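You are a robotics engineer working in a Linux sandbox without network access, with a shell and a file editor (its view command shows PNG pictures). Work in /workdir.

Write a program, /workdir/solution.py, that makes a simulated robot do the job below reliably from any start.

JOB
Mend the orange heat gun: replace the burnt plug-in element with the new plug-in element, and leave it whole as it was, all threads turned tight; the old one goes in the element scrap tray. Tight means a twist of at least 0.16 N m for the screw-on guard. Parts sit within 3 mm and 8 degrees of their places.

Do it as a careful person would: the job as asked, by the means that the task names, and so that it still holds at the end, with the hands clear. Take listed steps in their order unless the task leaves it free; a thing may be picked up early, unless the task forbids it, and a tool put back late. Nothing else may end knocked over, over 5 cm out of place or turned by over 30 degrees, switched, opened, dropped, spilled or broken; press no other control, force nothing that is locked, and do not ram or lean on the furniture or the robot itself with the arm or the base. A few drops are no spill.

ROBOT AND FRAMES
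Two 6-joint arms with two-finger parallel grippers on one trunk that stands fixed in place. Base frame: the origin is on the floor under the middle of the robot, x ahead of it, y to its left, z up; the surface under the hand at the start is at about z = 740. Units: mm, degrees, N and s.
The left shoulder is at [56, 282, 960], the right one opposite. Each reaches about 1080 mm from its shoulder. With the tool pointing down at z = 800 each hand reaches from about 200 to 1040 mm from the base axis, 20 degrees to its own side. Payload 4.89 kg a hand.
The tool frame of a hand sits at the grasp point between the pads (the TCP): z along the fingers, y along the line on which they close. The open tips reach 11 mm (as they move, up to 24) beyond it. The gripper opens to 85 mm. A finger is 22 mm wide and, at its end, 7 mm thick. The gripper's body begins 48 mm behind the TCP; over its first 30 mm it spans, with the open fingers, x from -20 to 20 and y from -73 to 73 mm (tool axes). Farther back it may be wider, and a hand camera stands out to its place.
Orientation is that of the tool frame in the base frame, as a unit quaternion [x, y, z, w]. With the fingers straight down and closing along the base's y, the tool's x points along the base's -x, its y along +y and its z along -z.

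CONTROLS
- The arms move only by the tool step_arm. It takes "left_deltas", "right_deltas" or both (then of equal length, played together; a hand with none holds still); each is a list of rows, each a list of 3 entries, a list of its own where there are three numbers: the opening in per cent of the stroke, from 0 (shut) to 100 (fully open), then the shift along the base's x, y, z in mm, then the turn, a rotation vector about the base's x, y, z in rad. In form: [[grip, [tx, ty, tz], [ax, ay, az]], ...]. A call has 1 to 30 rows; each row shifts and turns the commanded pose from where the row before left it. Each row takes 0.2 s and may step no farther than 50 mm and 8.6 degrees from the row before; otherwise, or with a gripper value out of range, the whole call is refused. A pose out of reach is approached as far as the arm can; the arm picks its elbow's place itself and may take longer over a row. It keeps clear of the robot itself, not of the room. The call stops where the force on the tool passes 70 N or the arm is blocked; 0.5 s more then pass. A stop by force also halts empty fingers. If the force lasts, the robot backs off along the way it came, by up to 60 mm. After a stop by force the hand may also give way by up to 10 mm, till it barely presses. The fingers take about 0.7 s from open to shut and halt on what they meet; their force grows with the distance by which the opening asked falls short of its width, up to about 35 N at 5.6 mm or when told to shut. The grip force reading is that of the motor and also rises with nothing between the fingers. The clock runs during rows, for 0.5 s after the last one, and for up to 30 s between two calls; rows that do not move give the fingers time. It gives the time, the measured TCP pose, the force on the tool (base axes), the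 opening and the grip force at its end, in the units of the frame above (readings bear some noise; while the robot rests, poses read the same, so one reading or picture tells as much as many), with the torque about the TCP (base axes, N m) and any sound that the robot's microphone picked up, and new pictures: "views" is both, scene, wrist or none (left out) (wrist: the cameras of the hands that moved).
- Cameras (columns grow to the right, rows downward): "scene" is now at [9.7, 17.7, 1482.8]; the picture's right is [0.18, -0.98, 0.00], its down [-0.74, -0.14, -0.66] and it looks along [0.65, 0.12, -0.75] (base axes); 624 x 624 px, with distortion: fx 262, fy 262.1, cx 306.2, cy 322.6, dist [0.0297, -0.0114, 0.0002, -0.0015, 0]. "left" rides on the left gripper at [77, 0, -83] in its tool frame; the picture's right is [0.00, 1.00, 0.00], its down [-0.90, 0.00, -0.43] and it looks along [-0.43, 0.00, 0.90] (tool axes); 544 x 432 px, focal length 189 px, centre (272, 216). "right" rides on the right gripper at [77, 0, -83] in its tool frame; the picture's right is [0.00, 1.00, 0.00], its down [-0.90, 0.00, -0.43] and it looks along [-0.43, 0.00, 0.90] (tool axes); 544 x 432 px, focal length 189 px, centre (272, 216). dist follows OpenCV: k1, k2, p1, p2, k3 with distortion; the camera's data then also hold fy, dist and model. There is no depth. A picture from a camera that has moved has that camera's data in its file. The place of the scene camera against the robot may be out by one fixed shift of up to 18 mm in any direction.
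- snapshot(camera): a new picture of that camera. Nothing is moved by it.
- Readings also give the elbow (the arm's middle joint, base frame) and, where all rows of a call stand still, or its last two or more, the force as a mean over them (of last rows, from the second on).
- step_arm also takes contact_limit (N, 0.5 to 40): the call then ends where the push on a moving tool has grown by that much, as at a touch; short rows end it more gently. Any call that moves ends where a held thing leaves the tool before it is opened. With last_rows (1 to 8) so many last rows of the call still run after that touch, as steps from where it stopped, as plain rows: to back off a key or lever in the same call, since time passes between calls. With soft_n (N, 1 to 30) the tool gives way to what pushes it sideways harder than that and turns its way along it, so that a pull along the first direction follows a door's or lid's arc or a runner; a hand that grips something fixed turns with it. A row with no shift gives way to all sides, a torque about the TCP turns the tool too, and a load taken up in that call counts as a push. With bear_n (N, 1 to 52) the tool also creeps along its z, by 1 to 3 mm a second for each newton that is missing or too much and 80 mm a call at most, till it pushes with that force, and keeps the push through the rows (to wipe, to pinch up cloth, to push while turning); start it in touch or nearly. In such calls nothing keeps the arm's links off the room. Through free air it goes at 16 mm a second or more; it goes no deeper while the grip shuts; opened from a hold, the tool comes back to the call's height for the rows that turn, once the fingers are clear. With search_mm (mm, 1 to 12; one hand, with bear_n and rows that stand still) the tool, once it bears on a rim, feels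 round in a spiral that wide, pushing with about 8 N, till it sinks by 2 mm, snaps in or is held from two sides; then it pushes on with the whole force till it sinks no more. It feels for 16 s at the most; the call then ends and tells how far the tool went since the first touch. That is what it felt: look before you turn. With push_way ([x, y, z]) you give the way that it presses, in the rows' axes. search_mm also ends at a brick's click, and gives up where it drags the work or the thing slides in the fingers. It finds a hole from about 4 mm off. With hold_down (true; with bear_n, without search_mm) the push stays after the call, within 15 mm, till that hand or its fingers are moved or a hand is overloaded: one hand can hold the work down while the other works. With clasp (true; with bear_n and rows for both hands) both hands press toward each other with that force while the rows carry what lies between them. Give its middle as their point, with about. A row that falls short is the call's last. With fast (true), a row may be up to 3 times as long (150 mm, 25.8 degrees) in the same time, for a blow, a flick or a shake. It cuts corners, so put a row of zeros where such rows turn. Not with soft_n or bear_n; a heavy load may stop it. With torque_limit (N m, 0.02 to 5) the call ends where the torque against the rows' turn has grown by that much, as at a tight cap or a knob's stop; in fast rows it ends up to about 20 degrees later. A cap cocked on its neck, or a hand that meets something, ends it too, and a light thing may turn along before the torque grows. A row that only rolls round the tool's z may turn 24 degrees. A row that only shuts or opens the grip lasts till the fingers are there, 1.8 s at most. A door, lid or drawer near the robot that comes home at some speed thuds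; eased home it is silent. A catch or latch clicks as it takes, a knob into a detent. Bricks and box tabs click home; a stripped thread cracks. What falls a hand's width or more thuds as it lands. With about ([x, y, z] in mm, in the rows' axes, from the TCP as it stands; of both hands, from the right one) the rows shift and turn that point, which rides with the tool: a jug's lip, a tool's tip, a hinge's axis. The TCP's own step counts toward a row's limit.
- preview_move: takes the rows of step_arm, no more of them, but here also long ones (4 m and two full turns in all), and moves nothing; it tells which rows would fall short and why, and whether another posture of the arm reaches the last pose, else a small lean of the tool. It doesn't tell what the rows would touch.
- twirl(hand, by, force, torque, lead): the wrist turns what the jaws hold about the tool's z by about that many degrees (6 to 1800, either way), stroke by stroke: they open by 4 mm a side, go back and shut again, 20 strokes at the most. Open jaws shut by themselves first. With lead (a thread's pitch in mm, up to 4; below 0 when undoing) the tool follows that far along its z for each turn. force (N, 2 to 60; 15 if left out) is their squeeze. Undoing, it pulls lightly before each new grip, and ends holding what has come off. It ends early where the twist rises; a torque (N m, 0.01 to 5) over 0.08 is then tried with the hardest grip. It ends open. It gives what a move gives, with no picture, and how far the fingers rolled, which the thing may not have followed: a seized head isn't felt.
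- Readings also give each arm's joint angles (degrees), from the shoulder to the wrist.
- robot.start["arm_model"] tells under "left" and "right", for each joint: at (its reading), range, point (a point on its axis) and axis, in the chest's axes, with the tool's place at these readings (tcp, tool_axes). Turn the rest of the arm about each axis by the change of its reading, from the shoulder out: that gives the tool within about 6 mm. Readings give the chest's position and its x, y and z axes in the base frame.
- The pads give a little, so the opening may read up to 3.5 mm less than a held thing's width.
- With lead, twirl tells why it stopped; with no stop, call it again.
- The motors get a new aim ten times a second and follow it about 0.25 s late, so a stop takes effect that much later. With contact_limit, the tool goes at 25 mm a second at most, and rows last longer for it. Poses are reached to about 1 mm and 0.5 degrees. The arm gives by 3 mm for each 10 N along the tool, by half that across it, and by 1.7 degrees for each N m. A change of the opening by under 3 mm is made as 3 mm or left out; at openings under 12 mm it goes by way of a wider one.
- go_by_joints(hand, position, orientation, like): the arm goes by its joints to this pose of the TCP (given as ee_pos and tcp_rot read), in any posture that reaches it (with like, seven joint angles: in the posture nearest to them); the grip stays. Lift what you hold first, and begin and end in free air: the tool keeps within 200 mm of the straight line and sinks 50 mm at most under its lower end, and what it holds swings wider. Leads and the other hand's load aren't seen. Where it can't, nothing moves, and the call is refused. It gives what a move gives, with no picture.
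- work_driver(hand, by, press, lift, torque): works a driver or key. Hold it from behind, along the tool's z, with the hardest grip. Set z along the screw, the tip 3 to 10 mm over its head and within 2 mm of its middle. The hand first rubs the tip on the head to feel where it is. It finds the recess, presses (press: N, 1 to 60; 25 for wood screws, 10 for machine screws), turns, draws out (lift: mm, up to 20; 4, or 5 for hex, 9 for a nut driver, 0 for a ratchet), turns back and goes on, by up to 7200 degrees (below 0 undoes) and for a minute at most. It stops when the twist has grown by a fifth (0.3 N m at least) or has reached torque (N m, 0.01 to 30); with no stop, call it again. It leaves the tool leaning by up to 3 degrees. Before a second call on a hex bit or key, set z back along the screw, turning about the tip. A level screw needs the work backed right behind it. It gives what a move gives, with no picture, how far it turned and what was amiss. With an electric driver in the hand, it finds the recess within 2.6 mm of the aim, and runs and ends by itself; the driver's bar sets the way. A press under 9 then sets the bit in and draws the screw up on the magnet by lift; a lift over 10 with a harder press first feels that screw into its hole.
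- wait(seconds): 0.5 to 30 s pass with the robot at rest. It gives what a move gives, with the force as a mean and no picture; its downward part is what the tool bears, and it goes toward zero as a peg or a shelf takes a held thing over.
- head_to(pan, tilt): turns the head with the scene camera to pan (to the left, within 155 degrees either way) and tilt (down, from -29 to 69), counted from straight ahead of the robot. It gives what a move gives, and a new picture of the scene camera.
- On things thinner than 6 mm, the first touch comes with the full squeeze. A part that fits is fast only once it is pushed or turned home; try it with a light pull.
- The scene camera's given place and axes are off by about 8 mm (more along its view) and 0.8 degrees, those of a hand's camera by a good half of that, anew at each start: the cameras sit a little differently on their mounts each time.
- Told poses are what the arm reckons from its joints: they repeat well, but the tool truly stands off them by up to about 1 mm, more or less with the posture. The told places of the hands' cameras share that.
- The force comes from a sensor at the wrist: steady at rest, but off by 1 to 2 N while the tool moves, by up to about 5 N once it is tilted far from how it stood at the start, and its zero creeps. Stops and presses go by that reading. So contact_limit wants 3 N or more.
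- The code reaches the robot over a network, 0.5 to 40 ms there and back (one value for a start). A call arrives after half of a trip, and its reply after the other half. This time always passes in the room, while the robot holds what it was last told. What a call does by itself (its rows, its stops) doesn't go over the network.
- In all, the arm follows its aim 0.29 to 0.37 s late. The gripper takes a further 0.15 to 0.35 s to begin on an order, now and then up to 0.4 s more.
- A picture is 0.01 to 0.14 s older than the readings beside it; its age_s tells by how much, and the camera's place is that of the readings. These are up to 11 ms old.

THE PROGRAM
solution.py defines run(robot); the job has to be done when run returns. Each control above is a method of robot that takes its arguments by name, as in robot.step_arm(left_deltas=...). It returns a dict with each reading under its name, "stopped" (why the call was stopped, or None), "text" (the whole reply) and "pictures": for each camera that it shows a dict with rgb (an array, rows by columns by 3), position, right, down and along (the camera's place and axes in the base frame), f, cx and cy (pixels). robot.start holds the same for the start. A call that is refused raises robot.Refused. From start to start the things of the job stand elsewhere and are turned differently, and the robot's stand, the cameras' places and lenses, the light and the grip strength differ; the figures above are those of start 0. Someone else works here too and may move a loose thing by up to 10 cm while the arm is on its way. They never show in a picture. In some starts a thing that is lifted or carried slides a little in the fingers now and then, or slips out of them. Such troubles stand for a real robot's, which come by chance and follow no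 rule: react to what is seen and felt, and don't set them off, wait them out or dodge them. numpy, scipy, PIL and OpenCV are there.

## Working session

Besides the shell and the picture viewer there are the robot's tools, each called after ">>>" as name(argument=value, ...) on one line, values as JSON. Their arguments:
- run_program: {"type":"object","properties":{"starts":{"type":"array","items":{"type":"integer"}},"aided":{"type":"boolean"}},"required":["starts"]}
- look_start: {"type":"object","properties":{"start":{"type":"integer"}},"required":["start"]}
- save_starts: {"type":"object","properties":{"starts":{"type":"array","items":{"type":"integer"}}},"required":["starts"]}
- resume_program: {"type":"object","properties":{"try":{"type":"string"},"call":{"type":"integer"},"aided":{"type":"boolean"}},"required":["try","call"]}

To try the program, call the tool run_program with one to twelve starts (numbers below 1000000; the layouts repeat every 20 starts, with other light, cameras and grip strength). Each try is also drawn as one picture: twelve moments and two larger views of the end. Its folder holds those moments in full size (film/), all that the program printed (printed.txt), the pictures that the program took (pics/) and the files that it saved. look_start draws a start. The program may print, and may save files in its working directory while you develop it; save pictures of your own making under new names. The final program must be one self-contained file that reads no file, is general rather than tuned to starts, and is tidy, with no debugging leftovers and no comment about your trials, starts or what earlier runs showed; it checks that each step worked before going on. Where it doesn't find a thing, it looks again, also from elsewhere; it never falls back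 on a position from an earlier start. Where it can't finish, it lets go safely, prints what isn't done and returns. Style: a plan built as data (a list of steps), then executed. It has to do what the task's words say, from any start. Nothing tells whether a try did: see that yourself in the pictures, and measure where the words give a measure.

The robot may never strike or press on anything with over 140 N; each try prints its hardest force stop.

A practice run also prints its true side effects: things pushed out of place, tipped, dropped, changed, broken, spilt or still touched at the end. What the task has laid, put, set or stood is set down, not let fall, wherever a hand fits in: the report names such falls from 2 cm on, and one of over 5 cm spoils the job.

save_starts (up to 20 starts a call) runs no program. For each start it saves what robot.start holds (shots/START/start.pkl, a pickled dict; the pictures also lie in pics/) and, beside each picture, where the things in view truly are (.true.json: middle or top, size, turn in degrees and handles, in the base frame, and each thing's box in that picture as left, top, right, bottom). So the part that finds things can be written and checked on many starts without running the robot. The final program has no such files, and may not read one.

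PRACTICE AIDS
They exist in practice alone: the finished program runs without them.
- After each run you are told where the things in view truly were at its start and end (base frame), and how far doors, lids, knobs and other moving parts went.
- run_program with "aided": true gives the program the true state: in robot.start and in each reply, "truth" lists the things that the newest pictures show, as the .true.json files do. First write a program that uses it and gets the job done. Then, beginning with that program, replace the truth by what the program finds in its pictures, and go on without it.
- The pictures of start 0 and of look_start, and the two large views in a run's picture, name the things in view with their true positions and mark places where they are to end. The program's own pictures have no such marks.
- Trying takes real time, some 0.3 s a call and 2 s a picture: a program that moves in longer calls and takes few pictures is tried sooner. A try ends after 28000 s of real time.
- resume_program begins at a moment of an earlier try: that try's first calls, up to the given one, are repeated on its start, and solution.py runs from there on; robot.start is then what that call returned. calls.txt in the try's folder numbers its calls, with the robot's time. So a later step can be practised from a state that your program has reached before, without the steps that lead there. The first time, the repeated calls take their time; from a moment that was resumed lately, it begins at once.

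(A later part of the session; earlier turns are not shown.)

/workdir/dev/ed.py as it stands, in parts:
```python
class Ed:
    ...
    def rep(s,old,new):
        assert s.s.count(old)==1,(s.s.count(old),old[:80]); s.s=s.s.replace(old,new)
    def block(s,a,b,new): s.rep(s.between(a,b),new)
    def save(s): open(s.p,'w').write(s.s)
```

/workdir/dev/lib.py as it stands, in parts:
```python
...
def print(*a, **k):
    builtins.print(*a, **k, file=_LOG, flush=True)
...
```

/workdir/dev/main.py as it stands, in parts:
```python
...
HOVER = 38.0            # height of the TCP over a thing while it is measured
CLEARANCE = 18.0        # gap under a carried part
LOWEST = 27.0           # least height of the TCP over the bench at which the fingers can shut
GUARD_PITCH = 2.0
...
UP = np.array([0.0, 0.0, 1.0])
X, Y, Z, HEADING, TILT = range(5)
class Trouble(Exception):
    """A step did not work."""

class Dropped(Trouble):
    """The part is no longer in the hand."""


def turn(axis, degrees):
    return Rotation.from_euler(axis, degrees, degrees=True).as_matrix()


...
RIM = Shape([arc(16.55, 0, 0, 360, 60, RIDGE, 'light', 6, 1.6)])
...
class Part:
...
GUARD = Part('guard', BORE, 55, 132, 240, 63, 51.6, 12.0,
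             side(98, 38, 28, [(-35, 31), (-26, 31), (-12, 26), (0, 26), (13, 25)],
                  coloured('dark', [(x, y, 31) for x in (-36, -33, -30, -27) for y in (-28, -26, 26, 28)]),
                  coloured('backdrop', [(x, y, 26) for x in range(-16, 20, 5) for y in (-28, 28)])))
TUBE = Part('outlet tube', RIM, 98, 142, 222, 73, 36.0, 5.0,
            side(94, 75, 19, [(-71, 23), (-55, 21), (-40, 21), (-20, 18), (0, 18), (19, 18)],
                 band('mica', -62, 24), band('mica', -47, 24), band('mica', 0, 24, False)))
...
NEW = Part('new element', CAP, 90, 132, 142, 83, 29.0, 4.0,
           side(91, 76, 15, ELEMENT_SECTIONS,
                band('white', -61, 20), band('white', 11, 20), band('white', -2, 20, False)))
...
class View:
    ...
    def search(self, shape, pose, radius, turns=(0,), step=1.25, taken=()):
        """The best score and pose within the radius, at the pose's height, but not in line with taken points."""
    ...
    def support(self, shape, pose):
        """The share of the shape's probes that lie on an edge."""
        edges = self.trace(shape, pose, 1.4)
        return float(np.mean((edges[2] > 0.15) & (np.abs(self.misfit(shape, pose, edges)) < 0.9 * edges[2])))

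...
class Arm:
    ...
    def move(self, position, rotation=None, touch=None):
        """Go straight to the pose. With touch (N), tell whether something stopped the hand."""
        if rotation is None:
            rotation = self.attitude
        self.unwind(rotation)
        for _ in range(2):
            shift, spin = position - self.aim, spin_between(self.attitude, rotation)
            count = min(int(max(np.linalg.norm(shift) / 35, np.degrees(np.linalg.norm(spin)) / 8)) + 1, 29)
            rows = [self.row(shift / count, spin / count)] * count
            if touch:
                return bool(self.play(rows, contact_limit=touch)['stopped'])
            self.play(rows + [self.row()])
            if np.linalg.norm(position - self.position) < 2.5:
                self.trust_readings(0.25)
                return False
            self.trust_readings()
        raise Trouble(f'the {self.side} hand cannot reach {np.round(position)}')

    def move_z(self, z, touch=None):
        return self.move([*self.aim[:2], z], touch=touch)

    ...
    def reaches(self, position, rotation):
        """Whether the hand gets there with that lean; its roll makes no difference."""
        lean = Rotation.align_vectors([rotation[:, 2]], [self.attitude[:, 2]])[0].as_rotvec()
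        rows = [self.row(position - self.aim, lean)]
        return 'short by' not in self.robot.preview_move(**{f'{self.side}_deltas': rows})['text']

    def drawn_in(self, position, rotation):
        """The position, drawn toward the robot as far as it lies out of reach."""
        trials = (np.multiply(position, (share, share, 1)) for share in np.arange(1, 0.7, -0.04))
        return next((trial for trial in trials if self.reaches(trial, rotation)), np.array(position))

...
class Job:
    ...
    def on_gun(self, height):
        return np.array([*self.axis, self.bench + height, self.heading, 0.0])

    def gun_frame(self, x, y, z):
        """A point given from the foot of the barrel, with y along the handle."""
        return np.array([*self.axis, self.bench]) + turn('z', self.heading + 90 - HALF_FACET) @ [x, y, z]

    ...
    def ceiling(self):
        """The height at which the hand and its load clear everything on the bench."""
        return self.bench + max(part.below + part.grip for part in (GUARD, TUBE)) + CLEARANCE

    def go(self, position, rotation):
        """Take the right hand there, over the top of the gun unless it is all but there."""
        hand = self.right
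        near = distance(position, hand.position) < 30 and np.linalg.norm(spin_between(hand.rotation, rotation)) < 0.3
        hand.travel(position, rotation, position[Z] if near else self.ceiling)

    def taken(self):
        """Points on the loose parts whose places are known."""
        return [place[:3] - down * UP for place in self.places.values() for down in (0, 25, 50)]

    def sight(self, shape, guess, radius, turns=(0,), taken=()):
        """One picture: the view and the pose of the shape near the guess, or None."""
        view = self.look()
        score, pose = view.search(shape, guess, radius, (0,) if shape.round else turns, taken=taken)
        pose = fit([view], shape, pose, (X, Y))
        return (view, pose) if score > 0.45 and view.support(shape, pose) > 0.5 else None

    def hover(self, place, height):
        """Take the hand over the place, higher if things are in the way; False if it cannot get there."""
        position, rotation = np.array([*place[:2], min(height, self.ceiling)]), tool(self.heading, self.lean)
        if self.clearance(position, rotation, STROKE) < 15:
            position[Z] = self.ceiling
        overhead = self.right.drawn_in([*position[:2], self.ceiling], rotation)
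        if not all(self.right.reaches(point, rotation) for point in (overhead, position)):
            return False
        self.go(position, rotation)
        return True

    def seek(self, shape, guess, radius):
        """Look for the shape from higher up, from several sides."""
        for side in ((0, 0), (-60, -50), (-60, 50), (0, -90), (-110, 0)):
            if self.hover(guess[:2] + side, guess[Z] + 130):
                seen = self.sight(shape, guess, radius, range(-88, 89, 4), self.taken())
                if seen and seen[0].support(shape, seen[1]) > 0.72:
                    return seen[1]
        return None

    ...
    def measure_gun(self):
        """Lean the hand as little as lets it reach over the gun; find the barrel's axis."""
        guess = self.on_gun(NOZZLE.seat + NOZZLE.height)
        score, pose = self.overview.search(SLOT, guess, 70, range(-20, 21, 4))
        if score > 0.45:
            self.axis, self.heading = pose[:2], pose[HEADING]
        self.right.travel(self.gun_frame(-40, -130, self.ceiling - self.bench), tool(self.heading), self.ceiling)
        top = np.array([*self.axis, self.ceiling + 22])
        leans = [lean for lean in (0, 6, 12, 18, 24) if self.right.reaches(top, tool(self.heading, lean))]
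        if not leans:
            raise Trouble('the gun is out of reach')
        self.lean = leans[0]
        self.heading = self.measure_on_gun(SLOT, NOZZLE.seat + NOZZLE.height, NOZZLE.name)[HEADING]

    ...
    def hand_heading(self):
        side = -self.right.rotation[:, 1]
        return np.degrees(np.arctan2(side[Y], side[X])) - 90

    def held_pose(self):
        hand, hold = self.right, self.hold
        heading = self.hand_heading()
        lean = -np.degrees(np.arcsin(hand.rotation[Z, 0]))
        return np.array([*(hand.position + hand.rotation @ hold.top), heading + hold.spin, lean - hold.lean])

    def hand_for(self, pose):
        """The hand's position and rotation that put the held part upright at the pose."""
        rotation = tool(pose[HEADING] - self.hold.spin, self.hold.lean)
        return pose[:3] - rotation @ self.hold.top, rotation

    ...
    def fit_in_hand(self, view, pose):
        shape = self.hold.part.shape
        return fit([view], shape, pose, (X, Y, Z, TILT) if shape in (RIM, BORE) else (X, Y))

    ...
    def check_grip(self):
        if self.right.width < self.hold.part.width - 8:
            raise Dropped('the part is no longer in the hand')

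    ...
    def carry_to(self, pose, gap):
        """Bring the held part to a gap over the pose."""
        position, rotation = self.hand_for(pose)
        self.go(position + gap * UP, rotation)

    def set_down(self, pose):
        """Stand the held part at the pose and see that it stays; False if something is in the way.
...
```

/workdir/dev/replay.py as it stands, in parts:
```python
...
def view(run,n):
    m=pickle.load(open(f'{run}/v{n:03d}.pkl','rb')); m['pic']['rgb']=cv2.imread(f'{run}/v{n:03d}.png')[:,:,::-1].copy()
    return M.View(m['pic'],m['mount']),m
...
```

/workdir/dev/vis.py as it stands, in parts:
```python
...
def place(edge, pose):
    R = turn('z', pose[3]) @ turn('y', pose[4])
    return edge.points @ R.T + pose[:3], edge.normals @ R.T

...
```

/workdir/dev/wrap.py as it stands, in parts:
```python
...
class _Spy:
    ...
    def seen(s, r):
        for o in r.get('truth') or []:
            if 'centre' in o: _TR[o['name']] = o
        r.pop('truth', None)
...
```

```bash
cd /workdir; sed -n 880,1315p dev/main.py
```

```text
        if not seen or distance(seen[1], pose) > 3 or hand.move(target, rotation, touch=5):
            hand.move_z(pose[Z] + HOVER)
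            return False
        hand.settle(target, rotation)
        if not self.close_on(part, pose):
            self.release(part)
            return False
        self.note_hold()
        return True

    def note_hold(self):
        """See where the jaws have put the part, and keep its look to compare with."""
        hand, hold, view = self.right, self.hold, self.look()
        shape, seen = hold.part.shape, self.held_pose()
        if not shape.round:
            seen = view.search(shape, seen, 2.5, np.arange(-10, 11, 2.5))[1]
        seen = self.fit_in_hand(view, seen)
        self.jaw_offsets.append(np.clip((seen[:3] - hand.position) @ hand.rotation[:, 1], -2.5, 2.5))
        hold.top[Y] = self.jaw_offset
        hold.spin = seen[HEADING] - self.hand_heading()
        hold.bias = seen - self.held_pose()
        hold.patch = view.patch(self.nearest_edge(), 9, 13)

    def fit_in_hand(self, view, pose):
        shape = self.hold.part.shape
        return fit([view], shape, pose, (X, Y, Z, TILT) if shape in (RIM, BORE) else (X, Y))

    def nearest_edge(self):
        """The point of the held part's solid top that is nearest to the camera."""
        pose = self.held_pose()
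        if self.hold.part is NOZZLE:
            return pose[:3] + turn('z', pose[HEADING] - HALF_FACET) @ [24, 0, 0]
        return pose[:3] + turn('z', self.hand_heading()) @ [13, 0, 0]

    def check_grip(self):
        if self.right.width < self.hold.part.width - 8:
            raise Dropped('the part is no longer in the hand')

    def check_hold(self):
        """Look at the part in the hand; True if it still sits as it was gripped."""
        self.check_grip()
        hold, shape = self.hold, self.hold.part.shape
        view, expected = self.look(), self.held_pose() + hold.bias
        if shape in (RIM, BORE):
            seen = self.fit_in_hand(view, expected)
            change, ray = seen - expected, expected[:3] - view.origin
            across_sight = np.linalg.norm(np.cross(change[:3], ray)) / np.linalg.norm(ray)
            return (view.support(shape, seen) > 0.55 and across_sight < 1.8
                    and np.linalg.norm(change[:3]) < 6 and abs(change[TILT]) < 2.5)
        likeness = cv2.matchTemplate(view.patch(self.nearest_edge(), 12, 38), hold.patch, cv2.TM_CCOEFF_NORMED).max(1)
        return likeness.max() > 0.6 and abs(likeness.argmax() - len(likeness) // 2) <= 3

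    def release(self, part):
        hand = self.right
        hand.set_opening(part.width + 22)
        self.hold = None
        hand.move_z(hand.position[Z] + part.height - part.grip + HOVER)

    def carry_to(self, pose, gap):
        """Bring the held part to a gap over the pose."""
        position, rotation = self.hand_for(pose)
        self.go(position + gap * UP, rotation)

    def set_down(self, pose):
        """Stand the held part at the pose and see that it stays; False if something is in the way.

        A part that has slid in the fingers meets the surface early, too.
        """
        hand, part = self.right, self.hold.part
        self.carry_to(pose, 50)
        self.check_grip()
        position, rotation = self.hand_for(pose)
        touched = hand.move(position - 12 * UP, rotation, touch=4)
        if not touched or (hand.position[Z] > position[Z] + 18 and self.check_hold()):
            hand.move_z(position[Z] + 60)
            self.check_grip()
            return False
        self.release(part)
        self.places[part] = pose
        seen = self.sight(part.shape, pose, 25, range(-12, 13, 3))
        self.places[part] = seen[1] if seen else self.locate(part)
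        return True

    def park(self, part):
        for _ in range(3):
            spot = self.free_spot(part)
            if self.set_down(spot):
                return
            self.room[np.linalg.norm(self.spots - spot[:2], axis=-1) < 80] = 0
        raise Trouble(f'the {part.name} cannot be put down')

    def pick_up(self, part):
        """Grip a part that stands loose, with the hand square to it."""
        for _ in range(6):
            pose = self.locate(part)
            if self.grasp(part, pose, self.grip_heading(part, pose)):
                self.right.move_z(self.right.position[Z] + 40)
                if abs(self.hold.spin) < 20:
                    return
                self.park(part)
        raise Trouble(f'the {part.name} cannot be gripped')

    # ---- fetching what has slipped out

    def find_dropped(self, part):
        """A part that has slipped out is back on the gun, or somewhere on the bench."""
        near = self.right.position
        self.hold = None
        self.right.set_opening(STROKE)
        if distance(near, self.axis) > 60 or not self.is_on_gun(part):
            self.places[part] = self.retrieve(part, near)

    def is_on_gun(self, part):
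        """The guard is known to be there by its hiding the sleeve."""
        self.hover(self.axis, self.ceiling)
        if part is GUARD:
            return self.look().search(SLEEVE, self.on_gun(SLEEVE_TOP), 4)[0] < 0
        guesses = (self.on_gun(part.seat + part.height + raised) for raised in (0, 8, 16))
        return any(self.sight(part.shape, guess, 12, range(-88, 89, 4)) for guess in guesses)

    def retrieve(self, part, near):
        """The pose of a part that has gone astray near a point; if it lies, it is stood up first."""
        self.places.pop(part, None)
        for _ in range(5):
            self.right.opening = STROKE
            pose = self.seek(part.shape, np.array([*near[:2], self.bench + part.height, self.heading, 0.0]), 150)
            if pose is not None:
                return pose
            with suppress(Dropped):
                self.stand_up(part, self.find_lying(part, near))
            near = self.right.position
        raise Trouble(f'the {part.name} cannot be stood up')

    def find_lying(self, part, near):
        """Search the bench from high up, and check each find from straight above."""
        middle, mistaken = self.gun_frame(-130, -150, 0), self.taken()
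        for station in (near[:2] + (0, 70), *(middle[:2] + [(-40, 50), (-60, 250), (0, -180), (170, 0)])):
            if self.hover(station, self.ceiling):
                view = self.look()
                for _ in range(3):
                    score, pose = view.search(part.side.shape, np.array([*middle, 0, 0]), 430,
                                              range(0, 360, 20), 7, mistaken)
                    if score < 0.52:
                        break
                    seen = self.look_down_on(part, pose)
                    if seen is not None:
                        return seen
                    mistaken.append(pose)
        raise Trouble(f'the {part.name} is not to be seen')

    def look_down_on(self, part, guess):
        """The pose of a part that lies near the guess, or None."""
        under_camera = turn('z', self.heading)[:2, 0] * 77
        for side in ((0, 0), (-70, 0), (-30, -90)):
            if self.hover(guess[:2] - under_camera + side, self.bench + 190):
                score, pose = self.look().search_colours(part.side.shape, guess, 60, range(0, 360, 8), 2.5)
                return pose if score > 0.8 else None
        return None

    def take_lying(self, part, pose, heading, lean):
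        """Grip a lying part across its axis, and lift it."""
        hand, rotation = self.right, tool(heading, lean)
        middle = np.array([*pose[:2], self.bench + part.side.rest]) - self.jaw_offset * rotation[:, 1]
        target = middle + rotation[:, 2] * max(LOWEST - part.side.rest, 0) / rotation[Z, 2]
        hand.opening = part.width + 24
        self.go(target + 70 * UP, rotation)
        if not hand.move(target, touch=5):
            hand.set_opening(0)
        held = abs(hand.width - part.width) < 4
        if not held:
            hand.set_opening(part.width + 24)
        hand.move_z(self.bench + 150)
        if not held or hand.width < part.width - 8:
            raise Dropped(f'the {part.name} is not in the hand')

    def leave_on_bench(self, height):
        """Lower what is held from about 40 over the height till it touches, and let go of it."""
        hand = self.right
        hand.move_z(self.bench + height - 15, touch=4)
        hand.set_opening(STROKE)
        hand.move_z(hand.position[Z] + 110)

    def stand_up(self, part, pose):
        """Lay the part out with its top to the right, grip it from that side and swing it upright."""
        hand, spot = self.right, self.free_spot(part, lane=200)
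        low = np.array([*pose[:2], self.bench + LOWEST])
        heading = max(filter(suits_wrist, pose[HEADING] + [0, 180]),
                      key=lambda heading: self.clearance(low, tool(heading), part.width + 24))
        self.take_lying(part, pose, heading, 0)
        self.go(np.array([*spot[:2], self.bench + LOWEST + 40]), tool(heading - pose[HEADING] - 90))
        self.leave_on_bench(LOWEST)
        pose = self.look_down_on(part, spot)
        if pose is not None:
            self.take_lying(part, pose, pose[HEADING], 38)
            hand.move([*spot[:2], self.bench + 150], tool(90, -min(part.side.tilt - 38, 60)))
            hand.move_z(self.bench + part.side.grip + 45)
            self.leave_on_bench(part.side.grip + 5)
            hand.move(hand.aim, tool(90))

    # ---- taking apart

    def remove(self, part, take_off, put_away):
        """Take the part off the gun and put it away; fetch it again if it slips out."""
        for _ in range(5):
            try:
                if part in self.places:
                    self.pick_up(part)
                else:
                    take_off(self, part)
                put_away(self, part)
                return
            except Dropped:
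                self.find_dropped(part)
        raise Trouble(f'the {part.name} keeps slipping out of the fingers')

    def grip_on_gun(self, part):
        for _ in range(3):
            pose = self.measure_built_in(part)
            if self.grasp(part, pose, pose[HEADING]):
                return
        raise Trouble(f'the {part.name} cannot be gripped')

    def pull_off(self, part):
        """Pull a push fit apart, the left hand pressing down as hard as the right one pulls."""
        left, right = self.left, self.right
        if not self.hold:
            self.grip_on_gun(part)
        unloaded, pressed = right.force()[Z], 3.0
        left.play([left.row(-pressed * UP)])
        try:
            for _ in range(20):
                press = 2.0 if pressed < 14 and unloaded - right.reading('wrist_force')[Z] > 0.9 * pressed else 0.0
                pressed += press
                right.play([right.row(2.5 * UP), right.row()],
                           left_deltas=left.count([left.row(-press * UP), left.row()]))
                if right.position[Z] > self.bench + part.below + part.grip + 2:
                    return
            raise Trouble(f'the {part.name} does not come off')
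        finally:
            left.play([left.row(pressed * UP)])

    def draw_up(self, part):
        """Lift the held part clear of what it sits on; False if it is caught."""
        return not self.right.move_z(self.bench + part.below + part.grip + 5, touch=18)

    def lift_off(self, part):
        self.grip_on_gun(part)
        if not self.draw_up(part):
            raise Trouble(f'the {part.name} does not come off')

    def centre_on_guard(self, rise):
        """Put the open hand round the guard, square to it, at whatever roll it has."""
        hand = self.right
        hand.opening = GUARD.width + 16
        hand.settle([*self.axis, self.bench + GUARD.seat + GUARD.grip + 1 + rise], tool(self.hand_heading()))

    def undo_thread(self):
        """Turn the guard off its thread and let it rest there, turned as it was."""
        hand, turned = self.right, 0.0
        for _ in range(6):
            self.centre_on_guard(0)
            why, rolled = hand.twirl(by=-405, force=30, lead=-GUARD_PITCH)
            turned += rolled
            if 'come off' in why:
                hand.roll(np.clip(turned - 360 * GUARD_TURNS, 0, 120))
                hand.move([*self.axis, self.bench + GUARD.seat + GUARD.grip], touch=4)
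            if why:
                return

    def unscrew(self, part):
        """Undo the guard, unless it is loose already, and lift it off with the hand's working lean."""
        hand = self.right
        self.measure_built_in(TUBE)
        target = np.array([*self.axis, self.bench + part.seat + part.grip + 1])
        hand.move(target + 28 * UP, tool(self.heading))
        if hand.move(target, touch=5):
            raise Trouble('the hand does not get round the guard')
        resting = self.on_gun(part.seat + part.height + GUARD_PITCH * GUARD_TURNS - 1)
        rotation = tool(self.heading, self.lean)
        for _ in range(3):
            if not self.guard_loose:
                self.undo_thread()
            self.guard_loose = True
            hand.set_opening(part.width + 16)
            hand.settle(self.grip_point(part, resting, rotation) - UP, rotation)
            if self.close_on(part, resting) and self.draw_up(part):
                return
            hand.set_opening(part.width + 16)
            self.hold, self.guard_loose = None, False
        raise Trouble('the guard does not come off its thread')

    def scrap(self, part):
        """Stand the part in the middle of the tray, and see that it is in there."""
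        for _ in range(4):
            self.find_tray(self.tray, 150)
            if self.set_down(np.array([*self.tray[:2], self.bench + TRAY_FLOOR + part.height, self.heading, 0.0])):
                self.find_tray(self.tray, 150)
                if distance(self.places[part], self.tray) < 36:
                    return
                self.pick_up(part)
        raise Trouble(f'the {part.name} does not get into the tray')

    # ---- building up

    def fit_part(self, part, base, fasten, take_off):
        """Fetch the part, lower it onto the shape that tops the gun and fasten it.

        If it does not go on or does not sit right, it is put down and gripped afresh.
        Where the look at it in the hand keeps raising doubts, touch decides.
        """
        for attempt in range(10):
            if part not in self.places:
                self.remove(part, take_off, Job.park)
            seat = self.measure_on_gun(base, part.below, f'seat of the {part.name}')
            seat[Z], seat[HEADING] = self.bench + part.seat + part.height, self.heading
            try:
                self.pick_up(part)
                self.right.clicked = False
                self.carry_to(seat, part.below - part.seat + CLEARANCE)
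                if not ((self.check_hold() or attempt >= 3) and self.lower_onto(part, seat)):
                    self.park(part)
                elif fasten(self, part):
                    return
            except Dropped:
                self.find_dropped(part)
        raise Trouble(f'the {part.name} does not go onto its seat')

    def lower_onto(self, part, seat):
        """True once the part is down on its seat; a firmer push tells rubbing from a miss."""
        hand = self.right
        hand.move_z(hand.aim[Z] - CLEARANCE + 7, touch=4)
        for aside in ((0, 0), (0, 1.3), (0, -1.3), (1.3, 0), (-1.3, 0)):
            position, rotation = self.hand_for(seat + [*aside, 0, 0, 0])
            hand.settle([*position[:2], hand.aim[Z]], rotation)
            for push in (4, 10):
                hand.move(position - 4 * UP, rotation, touch=push)
                if hand.position[Z] < position[Z] + part.play:
                    return True
            hand.move_z(hand.position[Z] + 5)
        return False

    def leave_seated(self, part):
        """Let go of the part; True if it is then seen to sit in its place."""
        self.release(part)
        pose = self.measure_built_in(part)
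        square = part.shape.round or abs(fold(pose[HEADING] - self.heading, 180)) < 5
        return square and abs(pose[Z] - self.bench - part.seat - part.height) < 2.2

    def push_home(self, part):
        hand = self.right
        for _ in range(18):
            last = hand.clicked or hand.reading('wrist_force')[Z] > 48
            hand.play([hand.row(-2 * UP), hand.row()])
            if last:
                break
        hand.play([hand.row((hand.position - hand.aim - 1) * UP), hand.row()])
        return hand.clicked and self.leave_seated(part)

    def screw_tight(self, part):
        """Turn the guard till the twist is reached; True if that is at the end of its thread."""
        hand = self.right
        hand.set_opening(part.width + 16)
        self.hold, self.guard_loose = None, False
        turned, tight = 0.0, False
        while not tight and turned < 360 * (GUARD_TURNS + 3):
            self.centre_on_guard(2)
            why, rolled = hand.twirl(by=405, force=20, lead=GUARD_PITCH, torque=GUARD_TORQUE)
            turned, tight = turned + max(rolled, 45), 'torque asked' in why
        hand.set_opening(part.width + 24)
        hand.move_z(self.bench + TUBE.seat + TUBE.height + 18)
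        hand.move(hand.aim, tool(self.heading, self.lean))
        return tight and turned > 360 * (GUARD_TURNS - 0.6)

    def check_gun(self):
        pose = self.measure_built_in(NOZZLE)
        if abs(pose[Z] - self.bench - NOZZLE.seat - NOZZLE.height) > 2.5:
            raise Trouble('the gun does not stand as it did')

    def withdraw(self):
        if self.axis is not None:
            aside = self.gun_frame(-150, -200, self.ceiling + 60 - self.bench)
            self.right.travel(aside, tool(self.heading), self.ceiling)

    def lower_load(self):
        """Put down what the right hand holds: on a free spot, or else where the hand is."""
        hand = self.right
        with suppress(Trouble):
            if self.hold:
                self.park(self.hold.part)
        if hand.opening == 0 and hand.width > 20:
            hand.move(hand.position + 20 * UP, tool(self.hand_heading()))
            hand.move_z(self.bench + LOWEST - 10, touch=4)
        hand.set_opening(STROKE)

    def give_up(self):
        """Put down what is held and take both hands away, as far as that can be done."""
        for action in (self.lower_load, self.withdraw, self.let_go_of_gun):
            try:
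                action()
            except (Trouble, self.robot.Refused) as trouble:
                print(f'While letting go: {trouble}')


PLAN = [
    ('find the gun', Job.find_gun),
    ('find the new element', Job.find_new_element),
    ('calibrate the hand camera', Job.calibrate_camera),
    ('measure the gun', Job.measure_gun),
    ('find the tray and room for the parts', Job.survey_bench),
    ('hold the gun', Job.hold_gun),
    ('pull the nozzle off', Job.remove, NOZZLE, Job.pull_off, Job.park),
    ('unscrew the guard', Job.remove, GUARD, Job.unscrew, Job.park),
    ('lift the tube and its sleeve off', Job.remove, TUBE, Job.lift_off, Job.park),
    ('pull the burnt element out and scrap it', Job.remove, BURNT, Job.pull_off, Job.scrap),
    ('plug the new element in', Job.fit_part, NEW, SOCKET, Job.push_home, Job.pull_off),
    ('put the tube and its sleeve back', Job.fit_part, TUBE, CAP, Job.leave_seated, Job.lift_off),
    ('screw the guard on tight', Job.fit_part, GUARD, RIM, Job.screw_tight, Job.unscrew),
    ('push the nozzle on', Job.fit_part, NOZZLE, RIM, Job.push_home, Job.pull_off),
    ('let go of the gun', Job.let_go_of_gun),
    ('check the gun', Job.check_gun),
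    ('take the hands away', Job.withdraw),
]


def run(robot):
    job = Job(robot)
    for index, (words, action, *arguments) in enumerate(PLAN):
        try:
            action(job, *arguments)
        except (Trouble, robot.Refused) as trouble:
            print(f'Could not {words}: {trouble}.')
            job.give_up()
            print('Not done: ' + '; '.join(step[0] for step in PLAN[index:]) + '.')
            return
    print('The heat gun is mended.')
```

```bash
cd /workdir; cat dev/mk.sh dev/mkx.sh dev/wrap.py dev/ed.py dev/summ.py dev/replay.py dev/mont.py; cat dev/x_drop.py; cat dev/x_fall.py; ls runs | tail -30
```

```text
#!/bin/bash
# usage: mk.sh [steps] [extra python]
cd /workdir; { cat dev/main.py; echo "_STEPS = ${1:-99}"; echo -e "$2"; cat dev/wrap.py; } > solution.py; python3 -c "
import ast;ast.parse(open('/workdir/solution.py').read())"
#!/bin/bash
cd /workdir; { cat dev/main.py; echo "_STEPS = 99"; cat dev/$1; cat dev/wrap.py; } > solution.py; python3 -c "
import ast;ast.parse(open('/workdir/solution.py').read())"


# ======== development wrapper (logging only) ========
SHAPES = {'slot': SLOT, 'rim': RIM, 'bore': BORE, 'cap': CAP, 'socket': SOCKET, **{'side_' + p.name[:3]: p.side.shape for p in (NOZZLE, GUARD, TUBE, BURNT, NEW)}}
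import builtins as _b, pickle as _pk, time as _t, traceback as _tb
np.set_printoptions(suppress=True, linewidth=250, precision=2)
_LOG = open('log.txt', 'a'); _TR = {}; _N = [0]
def _log(*a): _b.print(*a, file=_LOG, flush=True)
def _truth(n):
    key = {'outlet tube': 'tube', 'burnt element': 'burnt', 'new element': 'new p'}.get(n, n)
    o = [o for k, o in _TR.items() if key in k]
    return ' '.join(f"T[{key} {o['centre']} top {o['foot_top_z'][1]} yaw {o['yaw']} tilt {o['tilt']}]" for o in o[:1]).replace('.0', '')
class _Spy:
    def __init__(s, robot): s._r = robot; s.start = robot.start; s.Refused = robot.Refused; s.seen(robot.start)
    def seen(s, r):
        for o in r.get('truth') or []:
            if 'centre' in o: _TR[o['name']] = o
        r.pop('truth', None)
    def __getattr__(s, name):
        def f(**k):
            r = getattr(s._r, name)(**k); _N[0] += 1; tr = r.get('truth'); s.seen(r)
            h = 'left' if 'left_deltas' in k and 'right_deltas' not in k else 'right'
            if name == 'snapshot':
                pic = dict(r['pictures'][k['camera']]); fn = 'v%03d' % _N[0]
                cv2.imwrite(fn + '.png', pic.pop('rgb')[:, :, ::-1]); _pk.dump(dict(pic=pic, p=_JOB[0].right.position, R=_JOB[0].right.rotation, truth=tr, mount=_JOB[0].mount), open(fn + '.pkl', 'wb'))
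                _log(f'  #{_N[0]} snapshot'); return r
            if name == 'preview_move' and 'short by' not in r['text']: return r
            if name == 'preview_move': _log(f'  #{_N[0]} preview', r['text'][:300].replace('\n', '|')); return r
            x = ' | '.join(l for l in r['text'].split('\n') if not l.startswith(('clock', 'left_', 'right_', 'chest', 'head ', 'right joints', 'left joints')))
            x = x.replace("the force on the tool changed by as much as was asked; the commanded pose now lies on the row's line, as far along as the tool got", 'TOUCH')
            R = Rotation.from_quat(r[h + '_tcp_rot']).as_matrix()
            hd = np.degrees(np.arctan2(R[1, 0], R[0, 0])); both = f" L={r['left_ee_pos']} {r['left_wrist_force']}" if 'left_deltas' in k and 'right_deltas' in k else ''
            e = ''
            if name == 'step_arm' and h == 'right' and not r['stopped']:
                arm = _JOB[0].right; a, A = arm.aim, arm.attitude
                for _, sh, sp in k['right_deltas']: a = a + sh; A = Rotation.from_rotvec(sp).as_matrix() @ A
                e = f" e={(np.array(r['right_ee_pos']) - a).round(1).tolist()}{np.degrees(spin_between(A, R)).round(1).tolist()}"
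            _log(f"  #{_N[0]} [{r['clock']:.0f}] {h[0]} {name[:5]}{'*' if 'contact_limit' in k else ''} p={r[h + '_ee_pos']} h={hd:.1f} z={np.degrees(R[:2, 2]).round(1).tolist()} j7={r[h + '_joint angles'][-1]} f={r[h + '_wrist_force']} w={r[h + '_width']}{e}{both}".replace(', ', ' '), '## ' + x[:400] if x else '')
            return r
        return f
def _show(v):
    if isinstance(v, Part): return v.name
    if isinstance(v, Shape): return [k for k, s in {**SHAPES, 'gun': GUN, 'spare': SPARE, 'tray': TRAY}.items() if s is v][0]
    if isinstance(v, View): return 'view'
    if isinstance(v, tuple) and v and isinstance(v[0], View): return _show(v[1])
    if isinstance(v, (tuple, list)): return '(' + ' '.join(map(_show, v)) + ')'
    if isinstance(v, (float, np.floating)): return f'{v:.2f}'
    return ' '.join(str(v).split())
def _trace(cls, name, before=False):
    f = getattr(cls, name)
    def g(s, *a, **k):
        if before: _log(f'> {name}', *map(_show, a))
        r = f(s, *a, **k)
        t = [_truth(x.name) for x in a if isinstance(x, Part)] + [_truth(x) for x in a if isinstance(x, str)]
        if name in ('check_hold', 'fit_in_hand') and s.hold: t = [_truth(s.hold.part.name), 'expected', _show(s.held_pose()), 'bias', _show(s.hold.bias)]
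        if name == 'sight' and r: t = ['support %.2f' % r[0].support(a[0], r[1])]
        if name == 'fit_in_hand': t += ['support %.2f' % a[0].support(s.hold.part.shape, r)]
        _log(f'< {name}', *map(_show, a[:1]), '->', _show(r), *t)
        return r
    setattr(cls, name, g)
for _n in ('sight', 'measure_on_gun', 'check_hold', 'fit_in_hand', 'locate', 'grip_heading', 'free_spot', 'leave_seated', 'look_down_on', 'is_on_gun'): _trace(Job, _n)
for _n in ('seek', 'grasp', 'set_down', 'lower_onto', 'pick_up', 'find_dropped', 'retrieve', 'find_lying', 'take_lying', 'stand_up'): _trace(Job, _n, True)
_trace(View, 'search_colours')
_fm = fit_mount
def fit_mount(s, c):
    r = _fm(s, c); _log('< mount', r[0], r[1], [round(v.support(CAP, r[1]), 2) for v, _ in s]); return r
_JOB = []; _init = Job.__init__
def _i(s, robot): _init(s, robot); _JOB.append(s)
Job.__init__ = _i
def _step(words, f):
    def g(job, *a):
        _log('=====', words); return f(job, *a)
    return g
PLAN = [(w, _step(w, f), *a) for w, f, *a in PLAN][:_STEPS]
_run = run
def run(robot):
    try: _run(_Spy(robot))
    except Exception: _log(_tb.format_exc()); raise
    _log('FINAL', *[_truth(n) for n in ('nozzle', 'guard', 'tube', 'sleeve', 'new p', 'burnt', 'body')], 'lean', _JOB[0].lean, 'jaw', np.array(_JOB[0].jaw_offsets))
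class Ed:
    def __init__(s,p='/workdir/dev/main.py'): s.p=p; s.s=open(p).read()
    def between(s,a,b): i=s.s.index(a); return s.s[i:s.s.index(b,i)]
    def rep(s,old,new):
        assert s.s.count(old)==1,(s.s.count(old),old[:80]); s.s=s.s.replace(old,new)
    def block(s,a,b,new): s.rep(s.between(a,b),new)
    def save(s): open(s.p,'w').write(s.s)
import sys,re,glob,collections
for run in sorted(glob.glob('/workdir/runs/%s_*'%sys.argv[1]),key=lambda r:int(r.split('start')[-1])):
    try: L=open(run+'/log.txt').read().split('\n')
    except: print(run,open(run+'/printed.txt').read()[:300]); continue
    ev=[];step=''
    for l in L:
        if l.startswith('====='): step=' '.join(l.split()[1:4])
        for key,lab in (('< check_hold -> False','slid'),('> seek','seek'),('> find_dropped','DROP'),('-> None$','none'),('< grasp.*-> False','nograsp'),('< lower_onto.*-> False','nolower'),('< leave_seated.*-> False','noseat'),('out of reach','REACH'),('Traceback','TRACE'),('thud','thud'),('force on the tool passed|blocked','FORCE')):
            if re.search(key,l) and (lab!='none' or l.startswith('< sight')): ev.append((step,lab))
    c=collections.Counter(ev); last=[l for l in L if re.match(r'\s+#\d+ \[',l)][-1].split()[:2]
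    print(run.split('/')[-1],last,open(run+'/printed.txt').read().strip().split('\n')[0][:130]); print('    ',', '.join(f'{s}:{k}x{n}' for (s,k),n in c.items()))
    if len(sys.argv)>2: print('    ',[l for l in L if l.startswith('FINAL')][0][6:].replace('T[','[').replace(' tilt 0',''))
import re,glob,sys,pickle,cv2,numpy as np,importlib
sys.path.insert(0,'/workdir/dev'); import main as M
np.set_printoptions(suppress=True,precision=2,linewidth=200)
def view(run,n):
    m=pickle.load(open(f'{run}/v{n:03d}.pkl','rb')); m['pic']['rgb']=cv2.imread(f'{run}/v{n:03d}.png')[:,:,::-1].copy()
    return M.View(m['pic'],m['mount']),m
def sights(run,shape):
    last=None;step='';out=[]
    for l in open(f'{run}/log.txt'):
        if l.startswith('====='): step=l[6:].strip()
        k=re.match(r'\s+#(\d+) snap',l)
        if k: n=int(k[1])
        k=re.match(r'< sight (\w+) -> (None|\[.*?\])',l)
        if k and k[1]==shape:
            if k[2]!='None': last=np.array(k[2][1:-1].split(),float)
            if last is not None: out.append((step,n,last.copy(),k[2]!='None'))
    return out
import sys,cv2,numpy as np
# usage: mont.py out cols scale [crop x0,y0,x1,y1|-] files...
out,cols,sc,crop=sys.argv[1],int(sys.argv[2]),float(sys.argv[3]),sys.argv[4]
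ims=[]
for f in sys.argv[5:]:
    im=cv2.imread(f)
    if crop!='-':
        x0,y0,x1,y1=map(int,crop.split(',')); im=im[y0:y1,x0:x1]
    im=cv2.resize(im,None,fx=sc,fy=sc,interpolation=cv2.INTER_CUBIC if sc>=1 else cv2.INTER_AREA)
    lab=f.replace('runs/','').replace('.png','').replace('/pics','').replace('/files','')
    cv2.putText(im,lab[-34:],(3,14),0,0.45,(0,255,255),1)
    ims.append(im)
h=max(i.shape[0] for i in ims); w=max(i.shape[1] for i in ims)
ims=[cv2.copyMakeBorder(i,0,h-i.shape[0],0,w-i.shape[1],0) for i in ims]
while len(ims)%cols: ims.append(np.zeros_like(ims[0]))
cv2.imwrite(out,np.vstack([np.hstack(ims[i:i+cols]) for i in range(0,len(ims),cols)]))

# throwaway: let each named part fall once, to practise the recovery
_rng = np.random.default_rng(); _todo = {NOZZLE, GUARD, TUBE, BURNT, NEW}; _set_down = Job.set_down; _lower = Job.lower_onto
def _fall(job, pose):
    hand, part = job.right, job.hold.part
    _todo.remove(part)
    job.go(np.array([pose[0], pose[1] - 40, job.bench + 60 + part.grip]), tool(job.heading + _rng.uniform(-50, 10), 50))
    hand.set_opening(STROKE); hand.call('wait', seconds=2)
    hand.move_z(hand.aim[2] + 60); hand.move(hand.aim, tool(job.heading))
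    raise Dropped('test')
def _drop(job, pose):
    part = job.hold.part
    return _fall(job, job.free_spot(part, 100)) if part in _todo else _set_down(job, pose)
def _drop2(job, part, seat):
    return _fall(job, job.free_spot(part, 100)) if part in _todo else _lower(job, part, seat)
Job.set_down = _drop; Job.lower_onto = _drop2

# throwaway: let each part fall back onto the gun, to practise the recovery
_rng = np.random.default_rng(); _off = {BURNT}; _on = {NOZZLE, GUARD, TUBE, NEW}; _find_tray = Job.find_tray; _lower = Job.lower_onto
def _fall(job, z):
    hand, part = job.right, job.hold.part
    hand.move_z(z); hand.set_opening(part.width + 4); hand.call('wait', seconds=1)
    _log('TEST FALL', part.name, round(z), _truth(part.name))
    raise Dropped('test')
def _drop(job, *a):
    if job.hold and job.hold.part in _off:
        _off.remove(job.hold.part); _fall(job, _rng.uniform(job.right.position[2], job.ceiling))
    return _find_tray(job, *a)
def _drop2(job, part, seat):
    if part in _on:
        _on.remove(part); _fall(job, job.right.position[2])
    return _lower(job, part, seat)
Job.find_tray = _drop; Job.lower_onto = _drop2
035_start16
035_start18
035_start2
035_start26
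035_start7
036_start40
036_start41
036_start42
036_start43
036_start44
036_start45
037_start46
037_start47
037_start48
037_start49
037_start50
037_start51
037_start52
037_start53
037_start54
037_start55
037_start56
037_start57
038_start50
039_start0
039_start3
039_start56
040_start0
040_start3
040_start56
```

```bash
cd /workdir; cp dev/main.py dev/main_v8.py; python3 - <<'E'
import re,glob,collections,numpy as np
S=collections.defaultdict(list)
for run in sorted(glob.glob('runs/03[5-9]_*')+glob.glob('runs/040_*')):
    try: L=open(run+'/log.txt').read().split('\n')
    except: continue
    step=''
    for i,l in enumerate(L):
        if l.startswith('====='): step=l[6:30]
        if l.startswith('< fit_in_hand') and L[i+1].startswith('< grasp'):
            part=L[i+1].split('->')[0][8:].strip()
            s=float(l.split('support')[-1])
            v=np.array(re.search(r'-> \[(.*?)\]',l)[1].split(),float); e=np.array(re.search(r'expected \[(.*?)\]',l)[1].split(),float)
            S[(part,step)].append((s,*(v-e),run[5:]))
np.set_printoptions(precision=2,suppress=True,linewidth=200)
for k,v in S.items():
    a=np.array([x[:6] for x in v],float)
    print(k,len(v),'support',np.percentile(a[:,0],[0,10,50,100]),'max|d|',np.abs(a[:,1:]).max(0))
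    if k[0]=='nozzle':
        for x in sorted(v)[:8]: print('     ',np.array(x[:6]),x[6])
E
```

```text
('nozzle', 'pull the nozzle off') 34 support [0.22 0.39 0.68 0.93] max|d| [3.54 2.48 0.   9.98 0.  ]
      [ 0.22 -1.9   0.94  0.   -1.86  0.  ] 039_start56
      [ 0.31  0.45 -1.46  0.    1.79  0.  ] 037_start56
      [ 0.32 -1.36 -0.26  0.    0.29  0.  ] 036_start41
      [ 0.38  0.56 -0.84  0.    2.91  0.  ] 039_start56
      [ 0.4  -2.55 -1.69  0.    9.98  0.  ] 040_start56
      [ 0.44  0.75 -0.23  0.   -0.23  0.  ] 035_start15
      [ 0.56  0.04 -1.46  0.    0.52  0.  ] 039_start3
      [ 0.57 -1.23 -0.73  0.    0.69  0.  ] 037_start51
('outlet tube', 'lift the tube and its sl') 32 support [0.7  0.83 0.93 1.  ] max|d| [1.97 4.28 2.38 0.   1.87]
('burnt element', 'pull the burnt element o') 32 support [0.34 0.36 0.59 0.68] max|d| [1.02 0.75 0.   0.   0.  ]
('new element', 'plug the new element in') 39 support [0.45 0.52 0.68 0.84] max|d| [0.85 0.82 0.   0.   0.  ]
('outlet tube', 'put the tube and its sle') 50 support [0.5  0.82 0.9  1.  ] max|d| [0.74 1.76 1.75 0.   2.35]
('guard', 'screw the guard on tight') 28 support [0.98 0.98 1.   1.  ] max|d| [0.53 1.51 1.46 0.   1.15]
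('nozzle', 'push the nozzle on') 25 support [0.6  0.62 0.74 1.  ] max|d| [0.38 2.46 0.   0.56 0.  ]
      [ 0.6  -0.2   0.75  0.    0.56  0.  ] 040_start3
      [ 0.61  0.19 -1.46  0.    0.37  0.  ] 035_start7
      [ 0.61  0.25  0.2   0.   -0.02  0.  ] 036_start41
      [ 0.64 -0.15 -0.13  0.    0.2   0.  ] 037_start57
      [ 0.68  0.04 -0.17  0.    0.1   0.  ] 035_start26
      [0.68 0.07 0.43 0.   0.03 0.  ] 035_start15
      [ 0.69 -0.01  0.72  0.    0.17  0.  ] 037_start48
      [ 0.71 -0.06  0.39  0.    0.03  0.  ] 037_start49
```

```bash
cd /workdir; cat > /tmp/e.py <<'E'
import sys; sys.path.insert(0,'/workdir/dev')
from ed import Ed
e=Ed()
e.rep("""CLEARANCE = 18.0        # gap under a carried part
""","""CLEARANCE = 60.0        # gap under a carried part, which may slide down in the fingers
FINGERTIPS = 24.0       # how far they reach beyond the TCP
""")
e.rep('''class Dropped(Trouble):
    """The part is no longer in the hand."""
''','''class Dropped(Trouble):
    """The part is no longer in the hand."""


class OutOfReach(Trouble):
    """The hand fell short of its aim."""
''')
e.rep("raise Trouble(f'the {self.side} hand cannot reach","raise OutOfReach(f'the {self.side} hand cannot reach")
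e.rep("TUBE = Part('outlet tube', RIM, 98, 142, 222, 73, 36.0, 5.0,","TUBE = Part('outlet tube', RIM, 98, 142, 222, 73, 36.0, 12.0,")
e.rep('''        """The height at which the hand and its load clear everything on the bench."""
        return self.bench + max(part.below + part.grip for part in (GUARD, TUBE)) + CLEARANCE
''','''        """The height at which the hand clears everything, even with the longest part at its fingertips."""
        return self.bench + TUBE.below + TUBE.height + FINGERTIPS
''')
e.block("    def taken(self):","    def sight(",'''    def taken(self, but):
        """Points on the things that might be mistaken for a part that has gone astray."""
        points = [place[:3] - down * UP for place in self.places.values() for down in (0, 25, 50)]
        points += [self.on_gun(height)[:3] for height in range(90, 290, 25)]
        return points if but is NEW else points + [np.array([*self.holder, self.bench + 10])]

''')
e.rep('''        overhead = self.right.drawn_in([*position[:2], self.ceiling], rotation)
        if not all(self.right.reaches(point, rotation) for point in (overhead, position)):
            return False
        self.go(position, rotation)
        return True
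''','''        overhead = self.right.drawn_in([*position[:2], self.ceiling], rotation)
        with suppress(OutOfReach):
            if all(self.right.reaches(point, rotation) for point in (overhead, position)):
                self.go(position, rotation)
                return True
        return False
''')
e.rep("    def seek(self, shape, guess, radius):","    def seek(self, shape, guess, radius, taken=()):")
e.rep("seen = self.sight(shape, guess, radius, range(-88, 89, 4), self.taken())","seen = self.sight(shape, guess, radius, range(-88, 89, 4), taken)")
e.rep("""            pose = self.seek(part.shape, np.array([*near[:2], self.bench + part.height, self.heading, 0.0]), 150)
""","""            standing = np.array([*near[:2], self.bench + part.height, self.heading, 0.0])
            pose = self.seek(part.shape, standing, 150, self.taken(part))
""")
e.rep("middle, mistaken = self.gun_frame(-130, -150, 0), self.taken()","middle, mistaken = self.gun_frame(-130, -150, 0), self.taken(part)")
e.rep("top = np.array([*self.axis, self.ceiling + 22])","top = np.array([*self.axis, self.ceiling + 2])")
e.rep("self.ceiling + 60 - self.bench)","self.ceiling + 40 - self.bench)")
e.rep('''        seen = self.fit_in_hand(view, seen)
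        self.jaw_offsets.append(np.clip((seen[:3] - hand.position) @ hand.rotation[:, 1], -2.5, 2.5))
        hold.top[Y] = self.jaw_offset
        hold.spin = seen[HEADING] - self.hand_heading()
        hold.bias = seen - self.held_pose()
''','''        seen = self.fit_in_hand(view, seen)
        if view.support(shape, seen) > 0.5:
            self.jaw_offsets.append(np.clip((seen[:3] - hand.position) @ hand.rotation[:, 1], -2.5, 2.5))
            hold.top[Y] = self.jaw_offset
            hold.spin = seen[HEADING] - self.hand_heading()
            hold.bias = seen - self.held_pose()
''')
e.block("    def carry_to(self, pose, gap):","    def set_down(",'''    def carry_to(self, pose, over=0.0):
        """Bring the held part over the pose, clear of what stands that much higher than its foot."""
        position, rotation = self.hand_for(pose)
        position[Z] = min(position[Z] + over + CLEARANCE, self.ceiling)
        self.go(position, rotation)

''')
e.rep("self.carry_to(pose, 50)","self.carry_to(pose)")
e.rep("hand.move_z(position[Z] + 60)\n            self.check_grip()","hand.move_z(position[Z] + CLEARANCE)\n            self.check_grip()")
e.rep("self.carry_to(seat, part.below - part.seat + CLEARANCE)","self.carry_to(seat, part.below - part.seat)")
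e.rep("hand.move_z(hand.aim[Z] - CLEARANCE + 7, touch=4)","hand.move_z(self.bench + part.below + part.grip + 7, touch=4)")
e.save()
E
python3 /tmp/e.py; grep -n "CLEARANCE\|ceiling" dev/main.py
python3 dev/mont.py pics/up1.png 3 1 - runs/040_start56/v{912,921,930,939,948,990}.png; python3 dev/mont.py pics/up2.png 3 1 - $(ls runs/034_start16/v0{8,9}*.png runs/034_start16/v10*.png | head -6)
```

```text
21:CLEARANCE = 60.0        # gap under a carried part, which may slide down in the fingers
568:    def ceiling(self):
576:        hand.travel(position, rotation, position[Z] if near else self.ceiling)
593:        position, rotation = np.array([*place[:2], min(height, self.ceiling)]), tool(self.heading, self.lean)
595:            position[Z] = self.ceiling
596:        overhead = self.right.drawn_in([*position[:2], self.ceiling], rotation)
757:                    position[Z] = self.ceiling
771:            self.right.move_z(self.ceiling)
781:        self.right.travel(self.gun_frame(-40, -130, self.ceiling - self.bench), tool(self.heading), self.ceiling)
782:        top = np.array([*self.axis, self.ceiling + 2])
804:            if self.hover(near[:2] + side, self.ceiling):
950:        position[Z] = min(position[Z] + over + CLEARANCE, self.ceiling)
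964:            hand.move_z(position[Z] + CLEARANCE)
1004:        self.hover(self.axis, self.ceiling)
1028:            if self.hover(station, self.ceiling):
1271:            aside = self.gun_frame(-150, -200, self.ceiling + 40 - self.bench)
1272:            self.right.travel(aside, tool(self.heading), self.ceiling)
```

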